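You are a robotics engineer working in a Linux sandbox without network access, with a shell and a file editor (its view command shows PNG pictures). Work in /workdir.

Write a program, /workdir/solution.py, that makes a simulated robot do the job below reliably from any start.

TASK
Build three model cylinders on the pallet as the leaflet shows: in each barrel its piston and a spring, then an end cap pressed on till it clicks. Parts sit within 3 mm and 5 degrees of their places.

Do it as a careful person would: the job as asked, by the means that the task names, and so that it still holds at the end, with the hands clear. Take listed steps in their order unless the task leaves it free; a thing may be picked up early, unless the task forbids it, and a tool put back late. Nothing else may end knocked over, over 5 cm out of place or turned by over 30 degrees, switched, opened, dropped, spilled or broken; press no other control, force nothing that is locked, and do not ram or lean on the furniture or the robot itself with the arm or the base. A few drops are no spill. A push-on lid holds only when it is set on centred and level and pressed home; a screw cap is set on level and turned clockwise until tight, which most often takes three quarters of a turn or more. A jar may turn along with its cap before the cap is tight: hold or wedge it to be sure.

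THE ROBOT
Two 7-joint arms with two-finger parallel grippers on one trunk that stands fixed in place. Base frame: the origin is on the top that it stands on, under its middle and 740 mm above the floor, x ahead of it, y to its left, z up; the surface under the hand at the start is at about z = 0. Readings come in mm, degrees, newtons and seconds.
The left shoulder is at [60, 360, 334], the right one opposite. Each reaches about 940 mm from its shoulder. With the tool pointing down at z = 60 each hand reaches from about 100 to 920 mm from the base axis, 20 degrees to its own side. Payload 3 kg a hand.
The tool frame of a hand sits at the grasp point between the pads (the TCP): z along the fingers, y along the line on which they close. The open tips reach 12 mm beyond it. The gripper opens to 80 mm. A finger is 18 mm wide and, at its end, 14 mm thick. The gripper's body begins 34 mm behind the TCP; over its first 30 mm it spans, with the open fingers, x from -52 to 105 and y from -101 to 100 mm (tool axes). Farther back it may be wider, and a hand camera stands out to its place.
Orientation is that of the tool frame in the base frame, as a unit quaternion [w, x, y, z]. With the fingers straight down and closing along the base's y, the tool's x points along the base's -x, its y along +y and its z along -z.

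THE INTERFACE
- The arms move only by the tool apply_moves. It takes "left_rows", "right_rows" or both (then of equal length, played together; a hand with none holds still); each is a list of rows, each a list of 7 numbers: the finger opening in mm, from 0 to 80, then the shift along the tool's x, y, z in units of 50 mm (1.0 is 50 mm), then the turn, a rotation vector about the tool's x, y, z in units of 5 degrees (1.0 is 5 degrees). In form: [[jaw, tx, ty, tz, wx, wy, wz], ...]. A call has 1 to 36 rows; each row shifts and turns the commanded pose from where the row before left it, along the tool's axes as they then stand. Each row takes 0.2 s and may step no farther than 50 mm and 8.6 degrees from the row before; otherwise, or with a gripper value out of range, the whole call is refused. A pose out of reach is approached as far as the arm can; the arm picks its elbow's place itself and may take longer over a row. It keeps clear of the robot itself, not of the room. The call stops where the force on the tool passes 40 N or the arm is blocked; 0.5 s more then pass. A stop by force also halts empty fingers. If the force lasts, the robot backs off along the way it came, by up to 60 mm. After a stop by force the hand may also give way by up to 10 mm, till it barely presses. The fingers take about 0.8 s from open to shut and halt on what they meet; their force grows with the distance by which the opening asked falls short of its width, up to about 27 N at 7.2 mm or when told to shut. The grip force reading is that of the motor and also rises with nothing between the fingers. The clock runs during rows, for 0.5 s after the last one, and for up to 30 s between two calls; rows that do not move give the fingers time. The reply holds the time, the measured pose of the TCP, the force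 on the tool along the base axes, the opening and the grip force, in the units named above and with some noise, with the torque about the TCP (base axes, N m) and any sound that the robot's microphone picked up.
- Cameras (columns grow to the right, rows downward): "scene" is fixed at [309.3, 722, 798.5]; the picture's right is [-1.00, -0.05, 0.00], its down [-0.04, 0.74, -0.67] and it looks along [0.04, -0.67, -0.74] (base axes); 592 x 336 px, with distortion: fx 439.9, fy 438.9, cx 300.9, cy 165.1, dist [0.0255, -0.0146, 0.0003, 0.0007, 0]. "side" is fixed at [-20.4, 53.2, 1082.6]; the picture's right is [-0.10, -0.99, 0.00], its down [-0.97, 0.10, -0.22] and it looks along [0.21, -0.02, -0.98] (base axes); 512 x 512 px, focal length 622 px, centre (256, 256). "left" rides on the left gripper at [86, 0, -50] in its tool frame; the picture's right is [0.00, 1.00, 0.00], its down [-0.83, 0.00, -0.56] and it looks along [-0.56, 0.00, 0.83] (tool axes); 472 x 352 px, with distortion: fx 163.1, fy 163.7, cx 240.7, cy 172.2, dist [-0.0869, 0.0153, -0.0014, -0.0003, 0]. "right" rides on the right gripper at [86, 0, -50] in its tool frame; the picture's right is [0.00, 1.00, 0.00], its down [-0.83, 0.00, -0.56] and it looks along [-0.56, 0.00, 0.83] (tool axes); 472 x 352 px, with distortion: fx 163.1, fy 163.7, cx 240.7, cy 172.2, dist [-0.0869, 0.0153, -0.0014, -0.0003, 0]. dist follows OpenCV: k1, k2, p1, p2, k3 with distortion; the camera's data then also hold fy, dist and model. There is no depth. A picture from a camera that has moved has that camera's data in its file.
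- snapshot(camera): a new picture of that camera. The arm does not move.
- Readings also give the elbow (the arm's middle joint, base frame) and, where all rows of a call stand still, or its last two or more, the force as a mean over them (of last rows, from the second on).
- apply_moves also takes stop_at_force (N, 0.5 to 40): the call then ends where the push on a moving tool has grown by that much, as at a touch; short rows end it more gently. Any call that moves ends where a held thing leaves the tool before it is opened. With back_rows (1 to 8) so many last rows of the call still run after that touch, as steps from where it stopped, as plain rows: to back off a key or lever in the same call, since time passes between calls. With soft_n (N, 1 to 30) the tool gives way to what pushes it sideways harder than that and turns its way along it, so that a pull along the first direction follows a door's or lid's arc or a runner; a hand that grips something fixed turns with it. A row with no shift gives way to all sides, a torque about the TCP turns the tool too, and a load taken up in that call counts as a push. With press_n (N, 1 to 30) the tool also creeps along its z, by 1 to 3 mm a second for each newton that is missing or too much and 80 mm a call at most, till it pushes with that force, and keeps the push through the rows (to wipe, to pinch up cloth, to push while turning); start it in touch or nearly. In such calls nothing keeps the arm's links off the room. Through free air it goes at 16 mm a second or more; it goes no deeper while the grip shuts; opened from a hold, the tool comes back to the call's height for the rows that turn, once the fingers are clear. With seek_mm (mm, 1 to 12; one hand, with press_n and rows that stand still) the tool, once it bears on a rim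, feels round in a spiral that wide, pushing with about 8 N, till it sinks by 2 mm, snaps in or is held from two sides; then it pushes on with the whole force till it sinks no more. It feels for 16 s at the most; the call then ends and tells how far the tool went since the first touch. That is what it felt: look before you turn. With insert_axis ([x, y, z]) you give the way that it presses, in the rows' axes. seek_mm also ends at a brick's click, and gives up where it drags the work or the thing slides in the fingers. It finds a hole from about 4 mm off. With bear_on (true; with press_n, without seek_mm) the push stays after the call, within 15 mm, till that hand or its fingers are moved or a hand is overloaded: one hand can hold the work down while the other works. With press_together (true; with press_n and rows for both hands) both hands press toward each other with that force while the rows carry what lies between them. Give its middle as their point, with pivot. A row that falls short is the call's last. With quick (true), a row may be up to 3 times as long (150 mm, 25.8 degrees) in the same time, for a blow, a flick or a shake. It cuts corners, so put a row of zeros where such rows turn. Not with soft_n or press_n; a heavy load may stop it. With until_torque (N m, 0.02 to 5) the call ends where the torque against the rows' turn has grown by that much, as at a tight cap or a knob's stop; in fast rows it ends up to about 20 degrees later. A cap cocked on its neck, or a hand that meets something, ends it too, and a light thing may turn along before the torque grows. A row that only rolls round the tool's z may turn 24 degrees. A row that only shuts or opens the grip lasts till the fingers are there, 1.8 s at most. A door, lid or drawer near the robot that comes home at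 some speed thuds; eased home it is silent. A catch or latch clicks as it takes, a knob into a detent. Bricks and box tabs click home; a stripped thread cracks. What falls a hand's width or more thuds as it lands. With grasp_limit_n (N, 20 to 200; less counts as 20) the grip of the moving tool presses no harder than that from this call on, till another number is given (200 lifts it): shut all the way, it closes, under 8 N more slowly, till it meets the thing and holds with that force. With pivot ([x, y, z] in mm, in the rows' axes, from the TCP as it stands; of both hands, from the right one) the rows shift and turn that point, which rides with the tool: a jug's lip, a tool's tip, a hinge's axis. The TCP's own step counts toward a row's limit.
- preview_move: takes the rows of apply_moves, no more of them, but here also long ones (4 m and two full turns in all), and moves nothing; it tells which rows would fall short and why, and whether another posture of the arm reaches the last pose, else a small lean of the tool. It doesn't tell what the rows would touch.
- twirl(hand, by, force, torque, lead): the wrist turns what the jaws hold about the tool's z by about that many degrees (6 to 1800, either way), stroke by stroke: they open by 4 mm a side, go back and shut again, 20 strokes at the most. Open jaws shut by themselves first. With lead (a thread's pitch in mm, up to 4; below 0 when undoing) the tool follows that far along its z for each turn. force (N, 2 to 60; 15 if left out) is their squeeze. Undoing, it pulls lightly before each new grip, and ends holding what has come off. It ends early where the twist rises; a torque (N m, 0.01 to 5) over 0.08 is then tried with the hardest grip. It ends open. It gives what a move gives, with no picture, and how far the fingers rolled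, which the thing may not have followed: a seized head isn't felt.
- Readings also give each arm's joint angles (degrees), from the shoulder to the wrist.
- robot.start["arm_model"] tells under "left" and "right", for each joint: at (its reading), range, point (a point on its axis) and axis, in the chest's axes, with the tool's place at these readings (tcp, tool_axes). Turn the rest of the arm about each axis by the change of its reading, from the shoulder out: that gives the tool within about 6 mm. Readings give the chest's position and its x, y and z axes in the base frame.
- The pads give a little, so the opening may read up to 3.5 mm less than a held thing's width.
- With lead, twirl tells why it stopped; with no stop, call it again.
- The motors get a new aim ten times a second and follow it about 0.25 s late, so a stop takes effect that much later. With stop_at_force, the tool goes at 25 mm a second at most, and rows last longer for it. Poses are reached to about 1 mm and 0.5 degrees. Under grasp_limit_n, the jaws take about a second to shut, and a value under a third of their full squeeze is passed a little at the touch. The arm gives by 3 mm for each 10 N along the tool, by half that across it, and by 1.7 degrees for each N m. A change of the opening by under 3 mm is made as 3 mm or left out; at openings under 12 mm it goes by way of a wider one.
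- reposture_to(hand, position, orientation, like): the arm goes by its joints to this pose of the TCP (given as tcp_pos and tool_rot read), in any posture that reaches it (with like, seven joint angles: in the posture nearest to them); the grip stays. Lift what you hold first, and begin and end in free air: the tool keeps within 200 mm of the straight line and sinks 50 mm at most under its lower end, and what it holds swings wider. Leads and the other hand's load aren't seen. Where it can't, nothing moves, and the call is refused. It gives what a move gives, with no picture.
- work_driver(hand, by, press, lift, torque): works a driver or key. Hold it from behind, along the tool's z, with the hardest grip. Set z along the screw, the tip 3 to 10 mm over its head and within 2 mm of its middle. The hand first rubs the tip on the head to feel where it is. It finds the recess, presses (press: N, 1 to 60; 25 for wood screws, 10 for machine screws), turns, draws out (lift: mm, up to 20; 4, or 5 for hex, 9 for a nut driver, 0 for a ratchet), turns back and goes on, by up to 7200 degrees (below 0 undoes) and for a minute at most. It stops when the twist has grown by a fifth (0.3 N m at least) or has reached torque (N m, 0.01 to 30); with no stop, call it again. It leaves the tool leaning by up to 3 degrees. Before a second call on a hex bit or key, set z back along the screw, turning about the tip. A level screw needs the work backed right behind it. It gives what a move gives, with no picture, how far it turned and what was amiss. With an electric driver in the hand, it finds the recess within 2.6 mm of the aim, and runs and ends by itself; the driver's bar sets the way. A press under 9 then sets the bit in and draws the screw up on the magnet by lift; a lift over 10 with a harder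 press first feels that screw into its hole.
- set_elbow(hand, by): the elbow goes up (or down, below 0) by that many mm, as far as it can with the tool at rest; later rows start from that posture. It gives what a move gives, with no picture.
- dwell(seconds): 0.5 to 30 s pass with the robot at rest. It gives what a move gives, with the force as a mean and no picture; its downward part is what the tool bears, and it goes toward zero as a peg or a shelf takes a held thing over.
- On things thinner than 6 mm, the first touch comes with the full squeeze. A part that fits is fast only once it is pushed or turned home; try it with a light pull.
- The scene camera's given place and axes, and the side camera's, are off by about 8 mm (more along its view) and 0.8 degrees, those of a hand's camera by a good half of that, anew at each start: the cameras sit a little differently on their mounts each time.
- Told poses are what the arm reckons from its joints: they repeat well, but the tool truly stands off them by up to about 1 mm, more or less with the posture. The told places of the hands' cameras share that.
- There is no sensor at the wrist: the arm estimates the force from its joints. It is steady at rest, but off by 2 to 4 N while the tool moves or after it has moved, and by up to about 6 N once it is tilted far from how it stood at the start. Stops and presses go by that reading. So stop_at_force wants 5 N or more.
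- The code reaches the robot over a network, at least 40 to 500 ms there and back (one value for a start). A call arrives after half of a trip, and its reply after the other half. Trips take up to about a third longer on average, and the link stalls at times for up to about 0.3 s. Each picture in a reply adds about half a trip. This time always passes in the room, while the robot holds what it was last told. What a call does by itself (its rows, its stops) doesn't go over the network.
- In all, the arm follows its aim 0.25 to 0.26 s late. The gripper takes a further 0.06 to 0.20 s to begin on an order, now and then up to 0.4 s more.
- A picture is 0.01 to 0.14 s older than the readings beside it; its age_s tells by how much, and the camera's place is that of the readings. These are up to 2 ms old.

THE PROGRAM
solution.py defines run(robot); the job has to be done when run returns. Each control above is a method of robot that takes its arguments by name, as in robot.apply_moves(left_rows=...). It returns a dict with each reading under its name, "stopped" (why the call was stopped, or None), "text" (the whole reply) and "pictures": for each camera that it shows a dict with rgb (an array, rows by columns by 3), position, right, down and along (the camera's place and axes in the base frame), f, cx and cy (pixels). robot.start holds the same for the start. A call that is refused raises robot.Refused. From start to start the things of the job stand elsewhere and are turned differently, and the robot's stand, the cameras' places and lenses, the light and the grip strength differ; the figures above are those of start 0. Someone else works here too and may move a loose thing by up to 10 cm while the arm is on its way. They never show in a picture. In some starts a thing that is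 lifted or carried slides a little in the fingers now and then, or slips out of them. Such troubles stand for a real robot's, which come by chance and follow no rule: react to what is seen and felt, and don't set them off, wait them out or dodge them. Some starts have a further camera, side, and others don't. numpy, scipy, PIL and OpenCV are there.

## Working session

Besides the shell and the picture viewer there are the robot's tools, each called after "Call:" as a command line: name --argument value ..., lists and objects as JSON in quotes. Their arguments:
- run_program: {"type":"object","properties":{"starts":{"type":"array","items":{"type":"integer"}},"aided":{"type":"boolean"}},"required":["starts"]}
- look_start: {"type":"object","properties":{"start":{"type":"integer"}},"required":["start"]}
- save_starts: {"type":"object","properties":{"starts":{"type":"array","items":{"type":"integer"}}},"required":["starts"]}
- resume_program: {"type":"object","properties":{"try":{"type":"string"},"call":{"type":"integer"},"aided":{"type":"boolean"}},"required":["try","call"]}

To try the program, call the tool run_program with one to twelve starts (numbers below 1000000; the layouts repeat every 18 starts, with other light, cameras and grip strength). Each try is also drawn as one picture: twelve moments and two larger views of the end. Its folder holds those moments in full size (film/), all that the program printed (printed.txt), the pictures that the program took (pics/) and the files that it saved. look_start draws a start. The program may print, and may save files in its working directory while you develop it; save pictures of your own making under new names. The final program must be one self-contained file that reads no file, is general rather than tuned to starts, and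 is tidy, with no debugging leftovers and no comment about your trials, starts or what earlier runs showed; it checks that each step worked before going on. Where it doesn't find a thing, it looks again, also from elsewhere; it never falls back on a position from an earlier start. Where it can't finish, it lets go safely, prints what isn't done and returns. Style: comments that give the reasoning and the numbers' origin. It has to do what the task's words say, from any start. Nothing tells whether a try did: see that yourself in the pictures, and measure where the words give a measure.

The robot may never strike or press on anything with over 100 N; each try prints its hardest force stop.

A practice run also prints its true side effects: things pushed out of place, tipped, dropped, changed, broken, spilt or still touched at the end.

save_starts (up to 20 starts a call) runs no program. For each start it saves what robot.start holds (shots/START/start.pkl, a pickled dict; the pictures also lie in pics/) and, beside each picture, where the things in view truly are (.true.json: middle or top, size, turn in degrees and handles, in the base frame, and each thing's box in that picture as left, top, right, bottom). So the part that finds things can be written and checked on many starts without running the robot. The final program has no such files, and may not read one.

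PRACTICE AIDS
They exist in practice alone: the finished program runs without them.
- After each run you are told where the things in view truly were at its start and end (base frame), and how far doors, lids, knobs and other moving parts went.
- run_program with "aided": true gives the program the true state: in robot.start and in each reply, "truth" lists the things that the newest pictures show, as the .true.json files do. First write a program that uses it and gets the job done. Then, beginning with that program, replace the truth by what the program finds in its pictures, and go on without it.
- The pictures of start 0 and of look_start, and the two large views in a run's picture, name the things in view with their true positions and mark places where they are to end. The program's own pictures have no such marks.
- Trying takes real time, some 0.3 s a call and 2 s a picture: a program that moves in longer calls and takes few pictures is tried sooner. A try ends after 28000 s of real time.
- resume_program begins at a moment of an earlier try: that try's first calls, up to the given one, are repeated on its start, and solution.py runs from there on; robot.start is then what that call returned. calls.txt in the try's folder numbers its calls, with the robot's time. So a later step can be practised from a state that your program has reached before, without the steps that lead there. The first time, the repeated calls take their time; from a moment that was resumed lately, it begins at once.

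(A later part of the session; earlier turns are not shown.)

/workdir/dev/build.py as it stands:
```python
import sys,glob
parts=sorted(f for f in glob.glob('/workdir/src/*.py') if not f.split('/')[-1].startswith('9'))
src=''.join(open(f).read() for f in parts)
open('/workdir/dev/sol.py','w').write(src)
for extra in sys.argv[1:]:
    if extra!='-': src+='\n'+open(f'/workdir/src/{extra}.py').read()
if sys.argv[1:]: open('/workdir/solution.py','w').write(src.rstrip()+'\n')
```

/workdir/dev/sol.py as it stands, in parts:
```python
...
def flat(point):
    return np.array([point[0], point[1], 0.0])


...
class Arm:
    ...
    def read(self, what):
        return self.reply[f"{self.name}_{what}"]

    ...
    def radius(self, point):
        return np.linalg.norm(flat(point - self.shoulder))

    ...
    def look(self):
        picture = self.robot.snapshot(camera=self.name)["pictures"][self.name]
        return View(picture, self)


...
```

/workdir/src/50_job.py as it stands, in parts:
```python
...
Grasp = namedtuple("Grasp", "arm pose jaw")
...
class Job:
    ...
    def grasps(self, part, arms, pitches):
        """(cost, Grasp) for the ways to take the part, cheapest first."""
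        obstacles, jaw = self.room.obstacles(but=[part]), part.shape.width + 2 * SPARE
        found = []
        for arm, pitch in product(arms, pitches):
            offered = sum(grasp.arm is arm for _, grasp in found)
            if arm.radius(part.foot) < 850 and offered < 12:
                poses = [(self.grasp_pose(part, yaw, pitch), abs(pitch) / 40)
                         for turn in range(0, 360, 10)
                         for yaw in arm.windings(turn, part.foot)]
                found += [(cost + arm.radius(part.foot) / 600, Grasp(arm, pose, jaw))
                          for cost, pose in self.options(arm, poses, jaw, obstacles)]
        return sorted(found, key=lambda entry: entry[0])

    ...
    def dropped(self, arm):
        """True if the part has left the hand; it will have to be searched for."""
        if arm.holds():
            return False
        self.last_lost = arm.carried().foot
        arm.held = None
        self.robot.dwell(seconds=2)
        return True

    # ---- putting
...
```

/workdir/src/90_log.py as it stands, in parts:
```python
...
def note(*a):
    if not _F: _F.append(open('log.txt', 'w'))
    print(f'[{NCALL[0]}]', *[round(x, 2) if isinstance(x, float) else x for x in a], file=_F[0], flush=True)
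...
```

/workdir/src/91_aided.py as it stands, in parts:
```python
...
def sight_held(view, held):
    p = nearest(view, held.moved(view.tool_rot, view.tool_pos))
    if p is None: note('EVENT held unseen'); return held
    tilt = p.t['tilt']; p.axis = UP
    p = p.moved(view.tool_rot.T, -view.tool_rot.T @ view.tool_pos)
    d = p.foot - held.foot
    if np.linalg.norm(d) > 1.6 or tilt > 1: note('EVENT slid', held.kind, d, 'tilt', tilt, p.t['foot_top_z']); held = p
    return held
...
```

```bash
cd /workdir; sed -i "s/    tilt = p.t\['tilt'\]; p.axis = UP/    tilt = p.t['tilt']; fz = p.t['foot_top_z']; p.axis = UP/; s/'tilt', tilt, p.t\['foot_top_z'\])/'tilt', tilt, fz)/" src/91_aided.py; cut -c1-190 runs/011_start4/log.txt | grep -v look | sed -n '1,75p'; grep -E "EVENT|SEATED|lower|real|preview" runs/011_start*/log.txt | cut -c1-230; wc -l src/*
```

```text
[1]    apply l 2 [517.5, 199.7, 370.8] F [-1.1, 1.8, -1.1] w 80.1 q [13, -12, 5, 126, 1, 65, 18] t 1.0  
[2]    apply r 2 [573.1, -302.7, 369.9] F [-0.1, 0.5, -2.0] w 80.1 q [3, -7, 2, 121, 0, 65, 6] t 2.0  
[3]    apply r 15 [290.4, -410.8, 720.4] F [-0.5, -0.2, -1.3] w 80.1 q [-5, -56, -1, 113, -4, 93, 4] t 5.7  
[4]    apply l 8 [455.6, 420.5, 228.0] F [-2.0, 0.1, 1.4] w 80.1 q [1, -8, -9, 142, -3, 61, -5] t 7.9  
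[6]    apply l 4 [357.8, 457.7, 230.3] F [0.0, 0.9, -0.2] w 80.1 q [-5, -24, -12, 157, -6, 61, 2] t 9.6  
[8]    apply l 8 [320.0, 194.8, 228.8] F [-0.8, 0.2, -0.2] w 80.1 q [23, -25, 9, 158, 4, 61, -1] t 11.9  
[10]    apply l 5 [456.0, 221.2, 228.9] F [-0.5, 0.6, 0.0] w 80.1 q [13, -5, 4, 139, 5, 60, 14] t 13.8  
[12]    apply l 7 [452.7, 7.3, 229.7] F [-1.1, 2.1, 0.7] w 80.1 q [24, 11, 15, 118, 5, 64, 27] t 15.9  
[14]    apply l 6 [284.0, 21.4, 229.3] F [-2.3, 0.5, 1.2] w 80.1 q [31, -9, 22, 143, 12, 59, 20] t 18.1  
[16]    apply l 21 [290.2, 408.5, 720.8] F [1.1, 0.3, -3.1] w 80.1 q [2, -56, -3, 113, -8, 94, 8] t 23.0  
[17]    apply r 9 [438.8, -360.5, 369.1] F [-0.1, -0.2, -0.1] w 80.1 q [0, -31, 0, 144, 0, 67, 0] t 25.4  
[18]    apply r 5 [455.3, -420.6, 229.0] F [-1.0, -0.1, -1.1] w 80.1 q [-2, -8, -5, 142, -3, 61, -5] t 26.9  
[20]    apply r 4 [357.6, -457.3, 229.7] F [0.2, 0.5, -0.2] w 80.1 q [-8, -24, -9, 157, -4, 61, 1] t 28.6  
[22]    apply r 8 [320.3, -195.2, 229.9] F [-0.2, -0.1, 0.1] w 80.1 q [20, -25, 12, 158, 6, 62, -2] t 31.0  
[24]    apply r 5 [455.8, -220.6, 228.4] F [-1.7, 1.2, -0.7] w 80.1 q [10, -5, 7, 139, 6, 60, 13] t 32.9  
[26]    apply r 7 [453.3, -6.6, 229.1] F [-0.5, -0.4, 0.3] w 80.1 q [22, 11, 18, 118, 4, 64, 28] t 35.0  
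[28]    apply r 6 [283.8, -21.6, 228.8] F [-0.1, 0.4, -0.5] w 80.1 q [28, -9, 25, 143, 12, 59, 20] t 36.9  
[29] parts [('red barrel', [268.0, 186.0], 0), ('brass piston', [414.0, 223.0], 0), ('spring', [211.0, 151.0], 0), ('black barrel', [365.0, -239.0], 0), ('nylon piston', [198.0, -257.0], 0),
[30]    apply r 3 [309.2, 47.5, 153.4] F [0.3, -0.7, -0.2] w 80.1 q [30, 6, 27, 141, -6, 33, 21] t 38.3  
[32]    apply r 10 [281.9, 65.3, 133.2] F [-1.4, 0.2, -0.6] w 80.1 q [27, 10, 33, 141, -11, 29, -31] t 41.1  
[34]    apply r 5 [298.5, 66.2, 128.7] F [-1.1, -0.1, 0.2] w 80.1 q [37, 24, 26, 117, -17, 68, -1] t 42.8  
[36]    apply r 10 [320.4, 56.8, 137.0] F [-0.1, 0.5, 1.2] w 80.1 q [34, 24, 22, 115, -1, 70, 16] t 45.5  
[38]    apply r 14 [324.5, 18.1, 133.8] F [0.3, -0.2, 0.5] w 80.1 q [37, 6, 17, 145, -4, 28, 76] t 49.1  
[40]    apply r 4 [322.8, 35.0, 149.0] F [0.2, -0.7, -1.6] w 80.1 q [39, 5, 17, 145, -21, 24, 68] t 50.7  
[42]    apply r 10 [325.1, 60.3, 113.3] F [-1.1, 0.0, -0.5] w 80.1 q [35, 15, 21, 137, -12, 28, 24] t 53.4  
[44]    apply r 25 [288.2, -413.1, 718.3] F [-0.7, -1.1, -1.5] w 80.1 q [0, -57, -3, 113, -7, 94, 7] t 59.3  
[45]    apply l 9 [441.2, 359.9, 370.2] F [-2.0, 0.0, 0.1] w 80.1 q [8, -31, -7, 143, -4, 67, 3] t 61.7  
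[46]    apply l 14 [311.0, 12.6, 153.1] F [-1.0, 1.5, 1.2] w 80.1 q [34, -1, 19, 151, 0, 29, 15] t 65.1  
[48]    apply l 10 [284.7, -5.5, 132.7] F [-0.3, -0.3, 0.9] w 80.1 q [36, 2, 21, 151, -1, 26, -39] t 67.8  
[50]    apply l 5 [300.9, -5.4, 129.4] F [-0.5, 1.3, -0.2] w 80.1 q [40, 16, 18, 128, -12, 64, -4] t 69.6  
[52]    apply l 10 [321.2, 5.0, 136.5] F [-0.9, 0.0, 0.9] w 80.1 q [39, 16, 12, 126, 3, 66, 11] t 72.4  
[54]    apply l 14 [323.2, 43.7, 133.3] F [-1.6, 0.4, -1.0] w 80.1 q [37, 0, 12, 154, 0, 25, 70] t 75.9  
[56]    apply l 4 [322.9, 27.2, 149.4] F [-0.3, 0.8, -1.5] w 80.1 q [37, -2, 13, 155, -20, 20, 66] t 77.4  
[58]    apply l 10 [326.6, 1.1, 113.4] F [-1.4, 1.8, 0.5] w 80.1 q [39, 8, 13, 147, -4, 24, 17] t 80.2  
[59] parts [('red barrel', [268.0, 186.0], 0), ('brass piston', [414.0, 223.0], 0), ('spring', [211.0, 151.0], 0), ('black barrel', [365.0, -239.0], 0), ('nylon piston', [198.0, -257.0], 0),
[60]    apply l 23 [288.1, 411.2, 719.3] F [-1.0, 1.3, -1.9] w 80.1 q [7, -57, -4, 113, -12, 95, 12] t 86.0  
[61]    apply r 8 [441.4, -360.9, 369.3] F [-0.1, 1.3, 0.7] w 80.1 q [7, -31, -6, 143, -4, 67, 3] t 88.2  
[62] grasp red barrel [268. 186.   0.] right 70 0 1
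[64]    apply r 23 [296.5, 265.3, 73.7] F [0.2, 0.3, -1.4] w 50.0 q [52, 42, 18, 98, -19, 42, 10] t 93.8  
[66]    apply r 3 [268.3, 185.6, 97.1] F [-0.5, 0.1, -1.3] w 50.0 q [47, 28, 21, 119, -17, 34, 10] t 95.2  
[67]    apply r 3 [268.4, 185.8, 51.5] F [-0.8, 0.7, -0.6] w 50.0 q [51, 34, 17, 118, -19, 30, 12] t 96.3  
[69]    apply r 9 [267.9, 186.2, 27.6] F [-0.2, -1.4, -0.2] w 50.0 q [52, 37, 15, 117, -20, 28, 13] t 98.9  
[71]    apply r 1 [268.0, 186.2, 27.7] F [-0.1, -1.4, -0.4] w 34.6 q [52, 37, 15, 117, -20, 28, 13] t 100.0  
[74]    apply r 9 [321.7, 144.5, 150.4] F [-0.3, -0.4, -0.3] w 34.6 q [45, 19, 17, 123, -9, 38, 23] t 102.7  
[76]    apply r 7 [260.7, 82.5, 88.4] F [-0.4, -0.3, 0.6] w 34.6 q [47, 17, 16, 139, -12, 24, 29] t 104.8  
[78]    apply r 3 [260.5, 83.0, 86.9] F [-0.9, -0.4, 0.5] w 34.6 q [47, 17, 16, 139, -12, 24, 29] t 106.2  
[79]    apply r 4 [261.7, 84.3, 86.8] F [-0.1, 0.0, -0.7] w 34.6 q [47, 17, 16, 139, -12, 24, 29] t 107.6  
[80]    apply r 4 [260.9, 83.1, 87.6] F [-0.5, 0.4, -0.4] w 34.6 q [47, 17, 16, 139, -12, 24, 29] t 108.9  
[81]    apply r 8 [260.8, 83.4, 74.6] F [-1.4, 0.1, -0.2] w 34.6 q [47, 19, 15, 139, -13, 22, 30] t 111.2 stopped in row 8 (right hand): the force on the tool changed by as much as was asked
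[81] lower barrel short 0.0 stopped in row 8 (right hand): the force on the tool changed by as much as was asked; the commanded pose now lies on the row's line, as far along as the tool got
[82]    apply r 1 [260.8, 83.4, 74.6] F [-1.5, 0.2, -0.5] w 45.8 q [47, 19, 15, 139, -13, 22, 30] t 112.4  
[83]    apply r 3 [260.3, 83.1, 134.6] F [-1.2, 0.4, -1.3] w 45.8 q [44, 10, 20, 140, -7, 30, 25] t 113.6  
[85]    apply r 3 [322.5, 143.5, 109.8] F [-1.0, -0.3, -0.6] w 45.8 q [45, 24, 16, 123, -11, 34, 26] t 114.9  
[86] SEATED ('red barrel', array([0., 0., 0.]), 0)
[87]    apply r 26 [290.7, -413.4, 716.9] F [1.2, 0.2, -2.8] w 45.8 q [5, -57, -4, 114, -10, 93, 10] t 121.3  
[88]    apply l 9 [439.5, 359.4, 369.2] F [-2.2, 0.2, 1.0] w 80.1 q [14, -32, -12, 143, -7, 68, 6] t 123.8  
[89] grasp black barrel [ 365. -239.    0.] left -40 0 1
[91]    apply l 25 [430.2, -293.9, 76.5] F [-1.4, 0.2, 0.2] w 50.0 q [54, 55, 8, 71, -8, 53, 24] t 129.7  
[93]    apply l 3 [364.8, -238.5, 96.7] F [0.7, 0.9, -2.2] w 50.0 q [54, 39, 9, 98, -8, 43, 28] t 131.1  
[94]    apply l 3 [365.2, -239.8, 52.4] F [-1.6, 0.9, 1.4] w 50.0 q [55, 44, 8, 96, -9, 39, 28] t 132.3  
[96]    apply l 9 [364.9, -238.8, 26.9] F [-1.1, 0.7, 0.2] w 50.0 q [55, 47, 8, 96, -9, 37, 28] t 134.8  
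[98]    apply l 1 [364.9, -238.8, 26.9] F [-1.1, 0.7, 0.2] w 34.6 q [55, 47, 8, 96, -9, 37, 28] t 136.6  
[101]    apply l 13 [321.5, -83.1, 150.2] F [-2.2, -1.1, 1.5] w 34.6 q [46, 11, 13, 134, -4, 34, 17] t 140.2  
[103]    apply l 7 [260.6, -23.5, 87.9] F [-0.2, 0.7, 0.1] w 34.6 q [47, 11, 13, 149, -8, 20, 23] t 142.3  
[105]    apply l 3 [261.0, -22.6, 86.1] F [-1.1, 2.5, 2.0] w 34.6 q [47, 11, 13, 149, -8, 19, 23] t 143.6  
[106]    apply l 8 [261.3, -22.7, 74.1] F [-0.7, -0.2, 5.1] w 34.6 q [48, 13, 12, 149, -10, 17, 24] t 145.8  
[106] lower barrel short 0.2 None
[107]    apply l 1 [261.3, -22.8, 74.1] F [-0.3, -0.3, 1.1] w 45.8 q [48, 13, 12, 149, -10, 18, 24] t 147.2  
[108]    apply l 4 [260.9, -22.6, 132.4] F [-1.6, 0.4, 0.1] w 45.8 q [45, 2, 16, 150, -2, 26, 18] t 148.6  
[110]    apply l 3 [322.7, -83.2, 108.7] F [-1.0, 1.2, -0.1] w 45.8 q [45, 17, 13, 134, -7, 29, 20] t 150.0  
[111] SEATED ('black barrel', array([1., 0., 0.]), 0)
[112]    apply l 25 [287.5, 412.2, 718.2] F [-1.6, 1.5, -1.2] w 45.8 q [7, -58, -4, 113, -11, 94, 11] t 156.1  
[113]    apply r 8 [438.6, -360.7, 369.3] F [-0.5, 0.1, -0.1] w 45.8 q [12, -31, -10, 143, -6, 68, 5] t 158.3  
[114] grasp silver barrel [ 436. -274.    0.] right 10 0 1
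[116]    apply r 10 [522.3, -258.5, 111.1] F [0.1, -1.1, 0.7] w 49.7 q [19, 11, -6, 142, 3, 25, 0] t 161.1  
runs/011_start2/log.txt:[80] lower barrel short 0.5 stopped in row 7 (left hand): the force on the tool changed by as much as was asked; the commanded pose now lies on the row's line, as far along as the tool got
runs/011_start2/log.txt:[85] SEATED ('red barrel', array([0., 0., 0.]), 0)
runs/011_start2/log.txt:[104] lower barrel short -0.1 stopped in row 8 (left hand): the force on the tool changed by as much as was asked; the commanded pose now lies on the row's line, as far along as the tool got
runs/011_start2/log.txt:[109] SEATED ('black barrel', array([0., 0., 0.]), 0)
runs/011_start2/log.txt:[126] lower barrel short 0.3 stopped in row 8 (left hand): the force on the tool changed by as much as was asked; the commanded pose now lies on the row's line, as far along as the tool got
runs/011_start2/log.txt:[131] SEATED ('silver barrel', array([0., 0., 0.]), 0)
runs/011_start2/log.txt:    if np.linalg.norm(d) > 1.6 or tilt > 1: note('EVENT slid', held.kind, d, 'tilt', tilt, p.t['foot_top_z']); held = p
runs/011_start2/log.txt:[149] real 338.68 cpu 5.11
runs/011_start4/log.txt:[81] lower barrel short 0.0 stopped in row 8 (right hand): the force on the tool changed by as much as was asked; the commanded pose now lies on the row's line, as far along as the tool got
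runs/011_start4/log.txt:[86] SEATED ('red barrel', array([0., 0., 0.]), 0)
runs/011_start4/log.txt:[106] lower barrel short 0.2 None
runs/011_start4/log.txt:[111] SEATED ('black barrel', array([1., 0., 0.]), 0)
runs/011_start4/log.txt:[131] lower barrel short 0.0 stopped in row 8 (right hand): the force on the tool changed by as much as was asked; the commanded pose now lies on the row's line, as far along as the tool got
runs/011_start4/log.txt:[136] SEATED ('silver barrel', array([ 1., -1.,  0.]), 0)
runs/011_start4/log.txt:[155] lower piston short -0.1 stopped in row 20 (left hand): the force on the tool changed by as much as was asked; the commanded pose now lies on the row's line, as far along as the tool got
runs/011_start4/log.txt:[160] SEATED ('brass piston', array([0., 0., 0.]), 0)
runs/011_start4/log.txt:[180] lower piston short -0.2 None
runs/011_start4/log.txt:[185] SEATED ('nylon piston', array([ 0., -1.,  0.]), 0)
runs/011_start4/log.txt:[203] lower piston short 0.3 stopped in row 19 (left hand): the force on the tool changed by as much as was asked; the commanded pose now lies on the row's line, as far along as the tool got
runs/011_start4/log.txt:[208] SEATED ('brass piston', array([0., 0., 0.]), 0)
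runs/011_start4/log.txt:    if np.linalg.norm(d) > 1.6 or tilt > 1: note('EVENT slid', held.kind, d, 'tilt', tilt, p.t['foot_top_z']); held = p
runs/011_start4/log.txt:[226] real 447.75 cpu 7.96
  185 src/00_head.py
    6 src/20_vision.py
  197 src/30_arm.py
  161 src/40_room.py
  364 src/50_job.py
   45 src/90_log.py
   44 src/91_aided.py
 1002 total
```

```bash
cd /workdir && python3 - <<'E'
f='src/50_job.py';s=open(f).read()
s=s.replace("""                found += [(cost + arm.radius(part.foot) / 600, Grasp(arm, pose, jaw))
""","""                effort = arm.radius(part.foot) / 600 + 0.3 * arm.parked
                found += [(cost + effort, Grasp(arm, pose, jaw))
""")
s=s.replace("""        self.robot.dwell(seconds=2)
""","""        self.robot.dwell(seconds=2)
        note("EVENT dropped at", self.last_lost, [(t["name"], t["centre"], t["tilt"]) for t in arm.look().truth if np.linalg.norm(flat(t["centre"] - self.last_lost)) < 100])
""")
open(f,'w').write(s)
E
python3 dev/build.py 90_log 91_aided
```

```text
(no output)
```

Call:
run_program --starts '[1,2,3,4,5,6,7,8,9,10,11,13]' --aided true

```text
start 1: the program ran to its end; ended at 486 s after 357 calls; force stops 0; side effects: cyl cap is still touched; picture: runs/012_start1/film.png
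truly, at the start (base frame, mm): red cylinder barrel middle [267.0, 322.0, 16.0], turned 79.0 degrees; brass rod piston middle [140.0, 212.0, 22.0], turned 147.0 degrees; return spring middle [373.0, 343.0, 9.0], turned -103.0 degrees; black cylinder barrel middle [90.0, -179.0, 16.0], turned -128.0 degrees; nylon rod piston middle [163.0, -48.0, 22.0], turned -31.0 degrees; return spring middle [276.0, 505.0, 9.0], turned -55.0 degrees; silver cylinder barrel middle [148.0, -111.0, 16.0], turned 3.0 degrees; brass rod piston middle [342.0, -117.0, 22.0], turned 173.0 degrees; return spring middle [172.0, -269.0, 9.0], turned -148.0 degrees; cylinder end cap middle [377.0, 153.0, 6.0], turned 65.0 degrees; cylinder end cap middle [295.0, 438.0, 6.0], turned -4.0 degrees; cylinder end cap middle [104.0, -48.0, 6.0], turned 171.0 degrees; leaflet middle [560.0, 45.0, 133.0], turned -92.0 degrees
truly, at the end (base frame, mm): brass rod piston middle [269.0, 27.0, 73.0], turned 101.0 degrees; return spring middle [212.0, 133.0, 68.0], turned -113.0 degrees; black cylinder barrel middle [211.0, 27.0, 63.0], turned -113.0 degrees; nylon rod piston middle [212.0, 27.0, 73.0], turned 94.0 degrees; return spring middle [213.0, 27.0, 68.0], turned -122.0 degrees; silver cylinder barrel middle [269.0, 27.0, 63.0], turned 52.0 degrees; brass rod piston middle [211.0, 134.0, 73.0], turned -177.0 degrees; return spring middle [269.0, 26.0, 68.0], turned -68.0 degrees; cylinder end cap middle [211.0, 134.0, 83.0], turned 60.0 degrees; cylinder end cap middle [295.0, 439.0, 6.0], turned -4.0 degrees; cylinder end cap middle [104.0, -48.0, 6.0], turned 171.0 degrees; build pallet middle [240.0, 80.0, 30.0], turned -90.0 degrees
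py", line 957, in run
    try: _run(Spy(robot))
         ~~~~^^^^^^^^^^^^
  File "solution.py", line 914, in run
    job.build()
    ~~~~~~~~~^^
  File "solution.py", line 904, in build
    if len(site.parts) == layer and not self.install(site, site.kinds[layer]):
                                        ~~~~~~~~~~~~^^^^^^^^^^^^^^^^^^^^^^^^^
  File "solution.py", line 895, in install
    self.put_down(grasp.arm, site)
    ~~~~~~~~~~~~~^^^^^^^^^^^^^^^^^
  File "solution.py", line 805, in put_down
    raise Trouble(f"no free spot for the {held.kind}")
<run_path>.Trouble: no free spot for the cap

start 2: the program ran to its end; ended at 678 s after 524 calls; force stops 0; side effects: cyl cap is still touched; picture: runs/012_start2/film.png
truly, at the start (base frame, mm): red cylinder barrel middle [423.0, 101.0, 16.0], turned 68.0 degrees; brass rod piston middle [365.0, 263.0, 22.0], turned 39.0 degrees; return spring middle [286.0, 177.0, 9.0], turned 81.0 degrees; black cylinder barrel middle [321.0, -223.0, 16.0], turned -10.0 degrees; nylon rod piston middle [143.0, -246.0, 22.0], turned -101.0 degrees; return spring middle [234.0, 295.0, 9.0], turned -6.0 degrees; silver cylinder barrel middle [254.0, -251.0, 16.0], turned 66.0 degrees; brass rod piston middle [381.0, -122.0, 22.0], turned -153.0 degrees; return spring middle [468.0, -186.0, 9.0], turned -54.0 degrees; cylinder end cap middle [140.0, 196.0, 6.0], turned 149.0 degrees; cylinder end cap middle [174.0, 377.0, 6.0], turned 77.0 degrees; cylinder end cap middle [271.0, -126.0, 6.0], turned -140.0 degrees; leaflet middle [602.0, 85.0, 133.0], turned -102.0 degrees
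truly, at the end (base frame, mm): red cylinder barrel middle [261.0, 84.0, 63.0], turned 41.0 degrees; brass rod piston middle [319.0, -21.0, 73.0], turned 29.0 degrees; return spring middle [286.0, 177.0, 9.0], turned 81.0 degrees; black cylinder barrel middle [260.0, -22.0, 63.0], turned -36.0 degrees; nylon rod piston middle [140.0, -225.0, 22.0], turned -94.0 degrees; return spring middle [320.0, -22.0, 68.0], turned 6.0 degrees; silver cylinder barrel middle [319.0, -22.0, 63.0], turned 71.0 degrees; brass rod piston middle [261.0, 84.0, 73.0], turned -169.0 degrees; return spring middle [261.0, 84.0, 68.0], turned -39.0 degrees; cylinder end cap middle [261.0, 84.0, 108.0], turned 119.0 degrees; cylinder end cap middle [174.0, 377.0, 6.0], turned 77.0 degrees; cylinder end cap middle [271.0, -126.0, 6.0], turned -140.0 degrees; build pallet middle [290.0, 30.0, 30.0], turned -90.0 degrees; leaflet middle [602.0, 85.0, 133.0], turned -102.0 degrees
Could not put in the nylon piston
n run
    job.build()
    ~~~~~~~~~^^
  File "solution.py", line 904, in build
    if len(site.parts) == layer and not self.install(site, site.kinds[layer]):
                                        ~~~~~~~~~~~~^^^^^^^^^^^^^^^^^^^^^^^^^
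  File "solution.py", line 896, in install
    elif self.insert(grasp.arm, site):
         ~~~~~~~~~~~^^^^^^^^^^^^^^^^^
  File "solution.py", line 836, in insert
    self.put_down(arm, site)
    ~~~~~~~~~~~~~^^^^^^^^^^^
  File "solution.py", line 805, in put_down
    raise Trouble(f"no free spot for the {held.kind}")
<run_path>.Trouble: no free spot for the cap

start 3: the program ran to its end; ended at 354 s after 266 calls; force stops 0; side effects: none; picture: runs/012_start3/film.png
truly, at the start (base frame, mm): red cylinder barrel middle [303.0, 184.0, 16.0], turned 4.0 degrees; brass rod piston middle [417.0, -13.0, 22.0], turned -179.0 degrees; return spring middle [303.0, 312.0, 9.0], turned -119.0 degrees; black cylinder barrel middle [395.0, -85.0, 16.0], turned 126.0 degrees; nylon rod piston middle [94.0, 50.0, 22.0], turned 42.0 degrees; return spring middle [295.0, 263.0, 9.0], turned 49.0 degrees; silver cylinder barrel middle [269.0, -202.0, 16.0], turned 134.0 degrees; brass rod piston middle [300.0, -140.0, 22.0], turned -51.0 degrees; return spring middle [500.0, -227.0, 9.0], turned -124.0 degrees; cylinder end cap middle [422.0, 203.0, 6.0], turned -79.0 degrees; cylinder end cap middle [463.0, 352.0, 6.0], turned -74.0 degrees; cylinder end cap middle [362.0, -274.0, 6.0], turned -72.0 degrees; leaflet middle [598.0, 93.0, 133.0], turned -85.0 degrees; build pallet middle [290.0, 30.0, 30.0], turned -90.0 degrees
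truly, at the end (base frame, mm): red cylinder barrel middle [262.0, 82.0, 63.0], turned -11.0 degrees; brass rod piston middle [262.0, 82.0, 73.0], turned 166.0 degrees; return spring middle [303.0, 312.0, 9.0], turned -119.0 degrees; black cylinder barrel middle [262.0, -22.0, 63.0], turned -174.0 degrees; nylon rod piston middle [77.0, 133.0, 22.0], turned 48.0 degrees; return spring middle [295.0, 263.0, 9.0], turned 49.0 degrees; silver cylinder barrel middle [319.0, -23.0, 63.0], turned 150.0 degrees; brass rod piston middle [446.0, -89.0, 9.0], turned -82.0 degrees; return spring middle [263.0, 81.0, 68.0], turned -68.0 degrees; cylinder end cap middle [262.0, 82.0, 83.0], turned -92.0 degrees; cylinder end cap middle [463.0, 352.0, 6.0], turned -74.0 degrees; cylinder end cap middle [362.0, -274.0, 6.0], turned -72.0 degrees
Could not put in the nylon piston
Could not put in the brass piston

start 4: the program ran to its end; ended at 578 s after 458 calls; force stops 0; side effects: none; picture: runs/012_start4/film.png
truly, at the start (base frame, mm): red cylinder barrel middle [268.0, 186.0, 16.0], turned -2.0 degrees; brass rod piston middle [414.0, 223.0, 22.0], turned -113.0 degrees; return spring middle [211.0, 151.0, 9.0], turned -17.0 degrees; black cylinder barrel middle [365.0, -239.0, 16.0], turned 98.0 degrees; nylon rod piston middle [198.0, -257.0, 22.0], turned -67.0 degrees; return spring middle [208.0, 318.0, 9.0], turned -68.0 degrees; silver cylinder barrel middle [436.0, -274.0, 16.0], turned 70.0 degrees; brass rod piston middle [313.0, -190.0, 22.0], turned 6.0 degrees; return spring middle [369.0, -146.0, 9.0], turned 89.0 degrees; cylinder end cap middle [404.0, 111.0, 6.0], turned 25.0 degrees; cylinder end cap middle [249.0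, 478.0, 6.0], turned -117.0 degrees; cylinder end cap middle [412.0, -34.0, 6.0], turned -112.0 degrees; leaflet middle [573.0, 51.0, 133.0], turned -92.0 degrees; build pallet middle [290.0, 30.0, 30.0], turned -90.0 degrees
truly, at the end (base frame, mm): red cylinder barrel middle [261.0, 82.0, 63.0], turned -26.0 degrees; brass rod piston middle [261.0, 82.0, 73.0], turned -147.0 degrees; return spring middle [261.0, -24.0, 68.0], turned 61.0 degrees; black cylinder barrel middle [262.0, -24.0, 63.0], turned 94.0 degrees; nylon rod piston middle [262.0, -24.0, 73.0], turned -10.0 degrees; return spring middle [322.0, -21.0, 68.0], turned 178.0 degrees; silver cylinder barrel middle [321.0, -22.0, 63.0], turned 90.0 degrees; brass rod piston middle [321.0, -22.0, 73.0], turned 11.0 degrees; return spring middle [260.0, 81.0, 68.0], turned 84.0 degrees; cylinder end cap middle [261.0, 82.0, 83.0], turned 120.0 degrees; cylinder end cap middle [262.0, -24.0, 83.0], turned -166.0 degrees; cylinder end cap middle [321.0, -22.0, 83.0], turned -92.0 degrees

start 5: the program ran to its end; ended at 305 s after 362 calls; force stops 0; side effects: none; picture: runs/012_start5/film.png
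truly, at the start (base frame, mm): red cylinder barrel middle [170.0, 167.0, 16.0], turned 34.0 degrees; brass rod piston middle [77.0, 58.0, 22.0], turned -12.0 degrees; return spring middle [344.0, 178.0, 9.0], turned -25.0 degrees; black cylinder barrel middle [464.0, -262.0, 16.0], turned 6.0 degrees; nylon rod piston middle [393.0, -82.0, 22.0], turned -118.0 degrees; return spring middle [282.0, 252.0, 9.0], turned -138.0 degrees; silver cylinder barrel middle [168.0, -111.0, 16.0], turned 5.0 degrees; brass rod piston middle [209.0, -223.0, 22.0], turned -125.0 degrees; return spring middle [161.0, -203.0, 9.0], turned 69.0 degrees; cylinder end cap middle [201.0, 289.0, 6.0], turned 160.0 degrees; cylinder end cap middle [405.0, 382.0, 6.0], turned 69.0 degrees; cylinder end cap middle [375.0, -178.0, 6.0], turned -120.0 degrees; leaflet middle [550.0, 11.0, 133.0], turned -90.0 degrees; build pallet middle [290.0, 30.0, 30.0], turned -90.0 degrees
truly, at the end (base frame, mm): red cylinder barrel middle [261.0, 84.0, 63.0], turned 33.0 degrees; brass rod piston middle [177.0, 147.0, 22.0], turned -2.0 degrees; return spring middle [344.0, 178.0, 9.0], turned -25.0 degrees; black cylinder barrel middle [262.0, -22.0, 63.0], turned 25.0 degrees; nylon rod piston middle [262.0, -22.0, 73.0], turned -163.0 degrees; return spring middle [282.0, 252.0, 9.0], turned -138.0 degrees; silver cylinder barrel middle [319.0, -24.0, 63.0], turned 41.0 degrees; brass rod piston middle [261.0, 84.0, 73.0], turned -100.0 degrees; return spring middle [161.0, -203.0, 9.0], turned 69.0 degrees; cylinder end cap middle [201.0, 289.0, 6.0], turned 160.0 degrees; cylinder end cap middle [405.0, 382.0, 6.0], turned 69.0 degrees; cylinder end cap middle [375.0, -178.0, 6.0], turned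 -120.0 degrees; build pallet middle [290.0, 30.0, 30.0], turned -90.0 degrees; leaflet middle [550.0, 11.0, 133.0], turned -90.0 degrees
Could not put in the brass piston
Could not put in the spring
Could not put in the spring

start 6: the program ran to its end; ended at 940 s after 788 calls; force stops 1, the hardest at 45 N; side effects: none; picture: runs/012_start6/film.png
truly, at the start (base frame, mm): red cylinder barrel middle [92.0, 159.0, 16.0], turned -40.0 degrees; brass rod piston middle [349.0, 236.0, 22.0], turned 142.0 degrees; return spring middle [362.0, 92.0, 9.0], turned -61.0 degrees; black cylinder barrel middle [129.0, -106.0, 16.0], turned 43.0 degrees; nylon rod piston middle [316.0, -152.0, 22.0], turned 12.0 degrees; return spring middle [289.0, 296.0, 9.0], turned -51.0 degrees; silver cylinder barrel middle [346.0, 1.0, 16.0], turned -149.0 degrees; brass rod piston middle [40.0, -166.0, 22.0], turned -153.0 degrees; return spring middle [235.0, -206.0, 9.0], turned 165.0 degrees; cylinder end cap middle [352.0, 156.0, 6.0], turned 23.0 degrees; cylinder end cap middle [405.0, 322.0, 6.0], turned 25.0 degrees; cylinder end cap middle [354.0, -245.0, 6.0], turned 70.0 degrees; leaflet middle [542.0, 34.0, 133.0], turned -82.0 degrees
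truly, at the end (base frame, mm): red cylinder barrel middle [212.0, 33.0, 66.0], turned -33.0 degrees; brass rod piston middle [270.0, -75.0, 73.0], turned 147.0 degrees; return spring middle [362.0, 92.0, 9.0], turned -61.0 degrees; black cylinder barrel middle [212.0, -73.0, 63.0], turned -172.0 degrees; nylon rod piston middle [212.0, -73.0, 73.0], turned -13.0 degrees; return spring middle [211.0, -72.0, 68.0], turned -78.0 degrees; silver cylinder barrel middle [270.0, -74.0, 63.0], turned 169.0 degrees; brass rod piston middle [350.0, -30.0, 9.0], turned 109.0 degrees; return spring middle [270.0, -75.0, 68.0], turned 169.0 degrees; cylinder end cap middle [352.0, 156.0, 6.0], turned 23.0 degrees; cylinder end cap middle [212.0, -73.0, 83.0], turned 16.0 degrees; cylinder end cap middle [270.0, -74.0, 83.0], turned 77.0 degrees
Could not put in the brass piston

start 7: the program ran to its end; ended at 725 s after 464 calls; force stops 0; side effects: none; picture: runs/012_start7/film.png
truly, at the start (base frame, mm): red cylinder barrel middle [409.0, 240.0, 16.0], turned 136.0 degrees; brass rod piston middle [262.0, 223.0, 22.0], turned -61.0 degrees; return spring middle [326.0, 181.0, 9.0], turned 93.0 degrees; black cylinder barrel middle [249.0, -335.0, 16.0], turned 57.0 degrees; nylon rod piston middle [254.0, -264.0, 22.0], turned 115.0 degrees; return spring middle [330.0, 319.0, 9.0], turned 10.0 degrees; silver cylinder barrel middle [186.0, -45.0, 16.0], turned 91.0 degrees; brass rod piston middle [196.0, -112.0, 22.0], turned -116.0 degrees; return spring middle [288.0, -167.0, 9.0], turned -169.0 degrees; cylinder end cap middle [216.0, 297.0, 6.0], turned 137.0 degrees; cylinder end cap middle [211.0, 371.0, 6.0], turned -70.0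 degrees; cylinder end cap middle [399.0, -290.0, 6.0], turned -29.0 degrees; leaflet middle [606.0, -29.0, 133.0], turned -75.0 degrees
truly, at the end (base frame, mm): red cylinder barrel middle [262.0, 82.0, 63.0], turned 95.0 degrees; brass rod piston middle [262.0, 82.0, 73.0], turned -64.0 degrees; black cylinder barrel middle [262.0, -22.0, 63.0], turned 52.0 degrees; nylon rod piston middle [262.0, -23.0, 73.0], turned 121.0 degrees; return spring middle [262.0, -23.0, 68.0], turned 5.0 degrees; silver cylinder barrel middle [320.0, -23.0, 63.0], turned 31.0 degrees; brass rod piston middle [320.0, -23.0, 73.0], turned 119.0 degrees; return spring middle [262.0, 82.0, 68.0], turned -148.0 degrees; cylinder end cap middle [262.0, -22.0, 83.0], turned 37.0 degrees; cylinder end cap middle [320.0, -23.0, 83.0], turned 143.0 degrees; cylinder end cap middle [262.0, 82.0, 84.0], turned -34.0 degrees

start 8: the program ran to its end; ended at 570 s after 384 calls; force stops 0; side effects: none; picture: runs/012_start8/film.png
truly, at the start (base frame, mm): red cylinder barrel middle [346.0, 238.0, 16.0], turned 64.0 degrees; brass rod piston middle [231.0, 182.0, 22.0], turned -11.0 degrees; return spring middle [283.0, 290.0, 9.0], turned 75.0 degrees; black cylinder barrel middle [169.0, -110.0, 16.0], turned 80.0 degrees; nylon rod piston middle [400.0, -63.0, 22.0], turned 19.0 degrees; return spring middle [419.0, 319.0, 9.0], turned -178.0 degrees; silver cylinder barrel middle [284.0, -323.0, 16.0], turned -93.0 degrees; brass rod piston middle [299.0, -239.0, 22.0], turned -139.0 degrees; return spring middle [294.0, -152.0, 9.0], turned -34.0 degrees; cylinder end cap middle [223.0, 270.0, 6.0], turned -73.0 degrees; cylinder end cap middle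 [307.0, 428.0, 6.0], turned -150.0 degrees; cylinder end cap middle [358.0, -346.0, 6.0], turned -132.0 degrees; leaflet middle [593.0, -20.0, 133.0], turned -105.0 degrees; build pallet middle [290.0, 30.0, 30.0], turned -90.0 degrees
truly, at the end (base frame, mm): red cylinder barrel middle [260.0, 81.0, 63.0], turned 60.0 degrees; brass rod piston middle [319.0, -22.0, 73.0], turned -40.0 degrees; return spring middle [259.0, 81.0, 68.0], turned 72.0 degrees; black cylinder barrel middle [262.0, -23.0, 63.0], turned 116.0 degrees; nylon rod piston middle [263.0, -23.0, 73.0], turned 44.0 degrees; return spring middle [262.0, -24.0, 68.0], turned 137.0 degrees; silver cylinder barrel middle [319.0, -22.0, 63.0], turned -88.0 degrees; brass rod piston middle [260.0, 81.0, 73.0], turned -131.0 degrees; return spring middle [318.0, -22.0, 68.0], turned -27.0 degrees; cylinder end cap middle [262.0, -23.0, 83.0], turned -53.0 degrees; cylinder end cap middle [319.0, -22.0, 83.0], turned 139.0 degrees; cylinder end cap middle [260.0, 81.0, 83.0], turned -126.0 degrees

start 9: the program ran to its end; ended at 628 s after 403 calls; force stops 0; side effects: none; picture: runs/012_start9/film.png
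truly, at the start (base frame, mm): red cylinder barrel middle [418.0, 180.0, 16.0], turned 54.0 degrees; brass rod piston middle [361.0, 330.0, 22.0], turned 77.0 degrees; return spring middle [173.0, 202.0, 9.0], turned -4.0 degrees; black cylinder barrel middle [300.0, -44.0, 16.0], turned -144.0 degrees; nylon rod piston middle [492.0, -140.0, 22.0], turned -158.0 degrees; return spring middle [403.0, 436.0, 9.0], turned 173.0 degrees; silver cylinder barrel middle [236.0, -218.0, 16.0], turned 57.0 degrees; brass rod piston middle [329.0, -221.0, 22.0], turned -24.0 degrees; return spring middle [188.0, 49.0, 9.0], turned -23.0 degrees; cylinder end cap middle [291.0, 326.0, 6.0], turned 109.0 degrees; cylinder end cap middle [323.0, 453.0, 6.0], turned -163.0 degrees; cylinder end cap middle [301.0, -150.0, 6.0], turned -157.0 degrees; leaflet middle [585.0, 120.0, 133.0], turned -98.0 degrees; build pallet middle [290.0, 130.0, 30.0], turned -90.0 degrees
truly, at the end (base frame, mm): red cylinder barrel middle [261.0, 184.0, 63.0], turned 67.0 degrees; brass rod piston middle [261.0, 185.0, 73.0], turned 72.0 degrees; return spring middle [261.0, 185.0, 68.0], turned 41.0 degrees; black cylinder barrel middle [260.0, 76.0, 63.0], turned -159.0 degrees; nylon rod piston middle [260.0, 77.0, 73.0], turned -174.0 degrees; return spring middle [259.0, 76.0, 68.0], turned 114.0 degrees; silver cylinder barrel middle [319.0, 76.0, 63.0], turned 77.0 degrees; brass rod piston middle [319.0, 76.0, 73.0], turned -5.0 degrees; return spring middle [188.0, 49.0, 9.0], turned -23.0 degrees; cylinder end cap middle [261.0, 184.0, 83.0], turned 104.0 degrees; cylinder end cap middle [323.0, 453.0, 6.0], turned -163.0 degrees; cylinder end cap middle [260.0, 76.0, 83.0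], turned -136.0 degrees
Could not put in the spring

start 10: the program ran to its end; ended at 578 s after 402 calls; force stops 0; side effects: none; picture: runs/012_start10/film.png
truly, at the start (base frame, mm): red cylinder barrel middle [119.0, 86.0, 16.0], turned 55.0 degrees; brass rod piston middle [412.0, 29.0, 22.0], turned -132.0 degrees; return spring middle [412.0, 167.0, 9.0], turned 49.0 degrees; black cylinder barrel middle [406.0, -364.0, 16.0], turned 123.0 degrees; nylon rod piston middle [391.0, -186.0, 22.0], turned -150.0 degrees; return spring middle [264.0, 351.0, 9.0], turned 60.0 degrees; silver cylinder barrel middle [242.0, -234.0, 16.0], turned 17.0 degrees; brass rod piston middle [272.0, -150.0, 22.0], turned -130.0 degrees; return spring middle [189.0, -340.0, 9.0], turned -68.0 degrees; cylinder end cap middle [266.0, 251.0, 6.0], turned -25.0 degrees; cylinder end cap middle [377.0, 337.0, 6.0], turned -63.0 degrees; cylinder end cap middle [307.0, -406.0, 6.0], turned 113.0 degrees; leaflet middle [580.0, 5.0, 133.0], turned -86.0 degrees
truly, at the end (base frame, mm): red cylinder barrel middle [261.0, 84.0, 63.0], turned -130.0 degrees; brass rod piston middle [261.0, 83.0, 73.0], turned -156.0 degrees; return spring middle [261.0, 83.0, 68.0], turned 17.0 degrees; black cylinder barrel middle [261.0, -22.0, 63.0], turned 170.0 degrees; nylon rod piston middle [261.0, -21.0, 73.0], turned -122.0 degrees; return spring middle [262.0, -21.0, 68.0], turned 58.0 degrees; silver cylinder barrel middle [319.0, -24.0, 63.0], turned 20.0 degrees; brass rod piston middle [319.0, -24.0, 73.0], turned -126.0 degrees; return spring middle [320.0, -23.0, 68.0], turned 30.0 degrees; cylinder end cap middle [261.0, 84.0, 83.0],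 turned -30.0 degrees; cylinder end cap middle [261.0, -22.0, 83.0], turned -82.0 degrees; cylinder end cap middle [319.0, -24.0, 83.0], turned 140.0 degrees

start 11: the program ran to its end; ended at 560 s after 350 calls; force stops 0; side effects: cyl cap is still touched; picture: runs/012_start11/film.png
truly, at the start (base frame, mm): red cylinder barrel middle [299.0, 295.0, 16.0], turned 136.0 degrees; brass rod piston middle [203.0, 295.0, 22.0], turned -90.0 degrees; return spring middle [470.0, 351.0, 9.0], turned -121.0 degrees; black cylinder barrel middle [157.0, -199.0, 16.0], turned 114.0 degrees; nylon rod piston middle [179.0, 15.0, 22.0], turned -99.0 degrees; return spring middle [403.0, 444.0, 9.0], turned -98.0 degrees; silver cylinder barrel middle [179.0, 105.0, 16.0], turned -34.0 degrees; brass rod piston middle [346.0, -66.0, 22.0], turned -167.0 degrees; return spring middle [181.0, -65.0, 9.0], turned -113.0 degrees; cylinder end cap middle [355.0, 396.0, 6.0], turned 174.0 degrees; cylinder end cap middle [309.0, 519.0, 6.0], turned -78.0 degrees; cylinder end cap middle [295.0, -24.0, 6.0], turned 96.0 degrees; leaflet middle [589.0, 89.0, 133.0], turned -96.0 degrees; build pallet middle [290.0, 130.0, 30.0], turned -90.0 degrees
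truly, at the end (base frame, mm): red cylinder barrel middle [261.0, 184.0, 63.0], turned 131.0 degrees; brass rod piston middle [319.0, 77.0, 73.0], turned 154.0 degrees; return spring middle [262.0, 185.0, 68.0], turned -44.0 degrees; black cylinder barrel middle [261.0, 78.0, 63.0], turned 139.0 degrees; nylon rod piston middle [261.0, 78.0, 73.0], turned -104.0 degrees; return spring middle [319.0, 76.0, 68.0], turned -145.0 degrees; silver cylinder barrel middle [320.0, 77.0, 63.0], turned 1.0 degrees; brass rod piston middle [261.0, 185.0, 73.0], turned -152.0 degrees; return spring middle [262.0, 78.0, 68.0], turned -87.0 degrees; cylinder end cap middle [355.0, 395.0, 6.0], turned 174.0 degrees; cylinder end cap middle [309.0, 519.0, 6.0], turned -78.0 degrees; cylinder end cap middle [261.0, 184.0, 83.0], turned 71.0 degrees; build pallet middle [290.0, 130.0, 30.0], turned -90.0 degrees; leaflet middle [589.0, 89.0, 133.0], turned -96.0 degrees
py", line 957, in run
    try: _run(Spy(robot))
         ~~~~^^^^^^^^^^^^
  File "solution.py", line 914, in run
    job.build()
    ~~~~~~~~~^^
  File "solution.py", line 904, in build
    if len(site.parts) == layer and not self.install(site, site.kinds[layer]):
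                                        ~~~~~~~~~~~~^^^^^^^^^^^^^^^^^^^^^^^^^
  File "solution.py", line 895, in install
    self.put_down(grasp.arm, site)
    ~~~~~~~~~~~~~^^^^^^^^^^^^^^^^^
  File "solution.py", line 805, in put_down
    raise Trouble(f"no free spot for the {held.kind}")
<run_path>.Trouble: no free spot for the cap

start 13: the program ran to its end; ended at 345 s after 298 calls; force stops 0; side effects: none; picture: runs/012_start13/film.png
truly, at the start (base frame, mm): red cylinder barrel middle [402.0, 47.0, 16.0], turned 48.0 degrees; brass rod piston middle [391.0, 147.0, 22.0], turned 27.0 degrees; return spring middle [237.0, 192.0, 9.0], turned -104.0 degrees; black cylinder barrel middle [378.0, -259.0, 16.0], turned -171.0 degrees; nylon rod piston middle [425.0, -76.0, 22.0], turned 22.0 degrees; return spring middle [119.0, 215.0, 9.0], turned -148.0 degrees; silver cylinder barrel middle [352.0, -450.0, 16.0], turned -42.0 degrees; brass rod piston middle [119.0, -36.0, 22.0], turned 50.0 degrees; return spring middle [189.0, -100.0, 9.0], turned 42.0 degrees; cylinder end cap middle [345.0, 226.0, 6.0], turned 79.0 degrees; cylinder end cap middle [323.0, 316.0, 6.0], turned -161.0 degrees; cylinder end cap middle [197.0, -374.0, 6.0], turned -4.0 degrees; leaflet middle [576.0, -82.0, 133.0], turned -88.0 degrees
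truly, at the end (base frame, mm): red cylinder barrel middle [261.0, 32.0, 63.0], turned 13.0 degrees; brass rod piston middle [262.0, 32.0, 73.0], turned 1.0 degrees; return spring middle [237.0, 192.0, 9.0], turned -104.0 degrees; black cylinder barrel middle [261.0, -74.0, 63.0], turned -176.0 degrees; nylon rod piston middle [262.0, -74.0, 73.0], turned 37.0 degrees; return spring middle [119.0, 215.0, 9.0], turned -148.0 degrees; silver cylinder barrel middle [319.0, -73.0, 63.0], turned -5.0 degrees; brass rod piston middle [160.0, 69.0, 22.0], turned 110.0 degrees; return spring middle [189.0, -100.0, 9.0], turned 42.0 degrees; cylinder end cap middle [345.0, 226.0, 6.0], turned 79.0 degrees; cylinder end cap middle [323.0, 316.0, 6.0], turned -161.0 degrees; cylinder end cap middle [197.0, -374.0, 6.0], turned -4.0 degrees; build pallet middle [290.0, -20.0, 30.0], turned -90.0 degrees
Could not put in the brass piston
Could not put in the spring
Could not put in the spring
```

```bash
cd /workdir; for s in 1 2 3 4 5 6 7 8 9 10 11 13; do echo "== $s $(tail -1 runs/012_start$s/log.txt)"; grep -E "EVENT" runs/012_start$s/log.txt | cut -c1-260 | head -22; done
```

```text
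== 1 [357] real 620.75 cpu 40.51
[126] EVENT slid silver barrel [1.5 0.9 0. ] tilt 0 [123.0, 155.0]
[184] EVENT slid nylon piston [-1.1  1.2  0.3] tilt 0 [87.0, 131.0]
== 2 [524] real 831.1 cpu 40.87
[432] EVENT slid spring [-1.3 -1.3 -0.7] tilt 1 [132.0, 149.0]
[499] EVENT slid cap [ 1.4 -0.4 -1.9] tilt 0 [136.0, 149.0]
== 3 [266] real 413.87 cpu 11.98
[167] EVENT moved nylon piston [94. 50.  0.] [79.0, 123.0, 22.0] tcp [102.1  57.   75.1]
[182] EVENT stopped in row 8 (left hand): the held thing left the tool; the commanded pose is now the measured one ['heard: thud']
[184] EVENT dropped at [379.4 -84.7 107. ] [('silver cylinder barrel', [319.0, -23.0, 63.0], 0), ('brass rod piston', [446.0, -89.0, 9.0], 102)]
[224] EVENT slid spring [-0.2  0.2  0.4] tilt 3 [133.0, 151.0]
[226] EVENT slid spring [ 0.2 -0.2 -0.4] tilt 2 [103.0, 121.0]
== 4 [458] real 736.69 cpu 22.86
== 5 [362] real 424.3 cpu 32.65
[67] EVENT moved red barrel [170. 167.   0.] [244.0, 199.0, 16.0] tcp [170.4 167.9  51.7]
== 6 [788] real 1216.85 cpu 45.27
[165] EVENT slid brass piston [ 1.  -0.6 -8.4] tilt 1 [115.0, 160.0]
[176] EVENT slid brass piston [  0.9  -0.1 -13.7] tilt 1 [129.0, 174.0]
[182] EVENT stopped in row 3 (left hand): the force on the tool passed its limit at 45 N (the readings are from after the stop); the commanded pose is now the measured one []
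[219] EVENT slid brass piston [-0.   0.4  0.5] tilt 2 [87.0, 131.0]
[227] EVENT slid brass piston [ 0.7 -0.2 -5.5] tilt 2 [112.0, 157.0]
[229] EVENT slid brass piston [-0.1  0.3  0.1] tilt 2 [86.0, 131.0]
[252] EVENT slid brass piston [-0.2 -0.1  1.9] tilt 1 [86.0, 130.0]
[364] EVENT slid brass piston [ 0.4 -0.5  2.6] tilt 2 [84.0, 129.0]
[369] EVENT slid brass piston [ 0.3  0.6 -1. ] tilt 2 [106.0, 151.0]
[371] EVENT slid brass piston [-0.6 -0.1  0.1] tilt 3 [85.0, 131.0]
[376] EVENT slid brass piston [ 0.3 -0.2  0.2] tilt 3 [105.0, 151.0]
[378] EVENT slid brass piston [ 0.2  0.  -0.1] tilt 3 [86.0, 132.0]
[408] EVENT slid brass piston [ 1.2 -0.1  0.2] tilt 2 [107.0, 151.0]
[410] EVENT slid brass piston [ 0.3  0.5 -0.2] tilt 2 [86.0, 131.0]
[419] EVENT slid brass piston [-0.7 -0.1  0. ] tilt 2 [107.0, 151.0]
[421] EVENT slid brass piston [ 0.5 -0.9  0.8] tilt 2 [86.0, 131.0]
[429] EVENT slid brass piston [-0.   0.1 -1. ] tilt 2 [107.0, 152.0]
[431] EVENT slid brass piston [0.1 0.5 0.2] tilt 2 [86.0, 131.0]
[464] EVENT slid brass piston [0.9 0.5 1.4] tilt 1 [86.0, 130.0]
[484] EVENT slid brass piston [ 0.1 -0.1 -1. ] tilt 2 [108.0, 153.0]
[486] EVENT slid brass piston [-0.4 -0.6 -0.6] tilt 2 [86.0, 131.0]
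[507] EVENT stopped in row 3 (left hand): the held thing left the tool; the commanded pose is now the measured one []
== 7 [464] real 839.76 cpu 75.97
[149] EVENT stopped in row 8 (left hand): the held thing left the tool; the commanded pose is now the measured one ['heard: thud']
[151] EVENT dropped at [278.6 -38.9 107.8] [('black cylinder barrel', [261.0, -23.0, 63.0], 0), ('silver cylinder barrel', [319.0, -23.0, 63.0], 0), ('brass rod piston', [251.0, -69.0, 36.0], 0), ('build pallet', [290.0, 30.0, 30.0], 0)]
[233] EVENT moved brass piston [251. -69.   0.] [251.0, -69.0, 36.0] tcp [ 261.  -129.6   76.5]
[236] EVENT moved brass piston [251. -69.   0.] [251.0, -69.0, 36.0] tcp [252.9 -79.2  66.9]
[238] EVENT moved brass piston [251. -69.   0.] [251.0, -69.0, 36.0] tcp [251.2 -70.8  44.1]
[240] EVENT slid brass piston [  5.2   0.2 -13. ] tilt 0 [14.0, 58.0]
[258] EVENT stopped in row 7 (left hand): the held thing left the tool; the commanded pose is now the measured one ['heard: thud']
[260] EVENT dropped at [273.6 -97.  107.4] [('black cylinder barrel', [261.0, -23.0, 63.0], 0), ('nylon rod piston', [261.0, -23.0, 73.0], 0), ('silver cylinder barrel', [319.0, -23.0, 63.0], 0), ('brass rod piston', [196.0, -70.0, 22.0], 0), ('return spring',
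[264] EVENT moved brass piston [251. -69.   0.] [196.0, -70.0, 22.0] tcp [ 261.6 -128.6   74.8]
[432] EVENT slid cap [ 1.3 -0.   1.6] tilt 0 [0.0, 12.0]
== 8 [384] real 656.8 cpu 24.48
[330] EVENT slid cap [-1.   0.7 -1.8] tilt 1 [135.0, 148.0]
== 9 [403] real 698.03 cpu 39.68
[68] EVENT moved red barrel [418. 180.   0.] [430.0, 242.0, 16.0] tcp [418.4 180.   53. ]
== 10 [402] real 668.4 cpu 25.2
[254] EVENT slid spring [-0.8  1.4 -0. ] tilt 0 [103.0, 120.0]
== 11 [350] real 633.13 cpu 35.93
[203] EVENT slid brass piston [0.2 0.7 1.8] tilt 0 [86.0, 131.0]
== 13 [298] real 440.3 cpu 21.36
[115] EVENT moved silver barrel [ 352. -450.    0.] [434.0, -444.0, 16.0] tcp [ 355.4 -451.1   53.3]
[119] EVENT moved silver barrel [ 434. -444.    0.] [449.0, -443.0, 16.0] tcp [ 519.6 -458.6   76. ]
```

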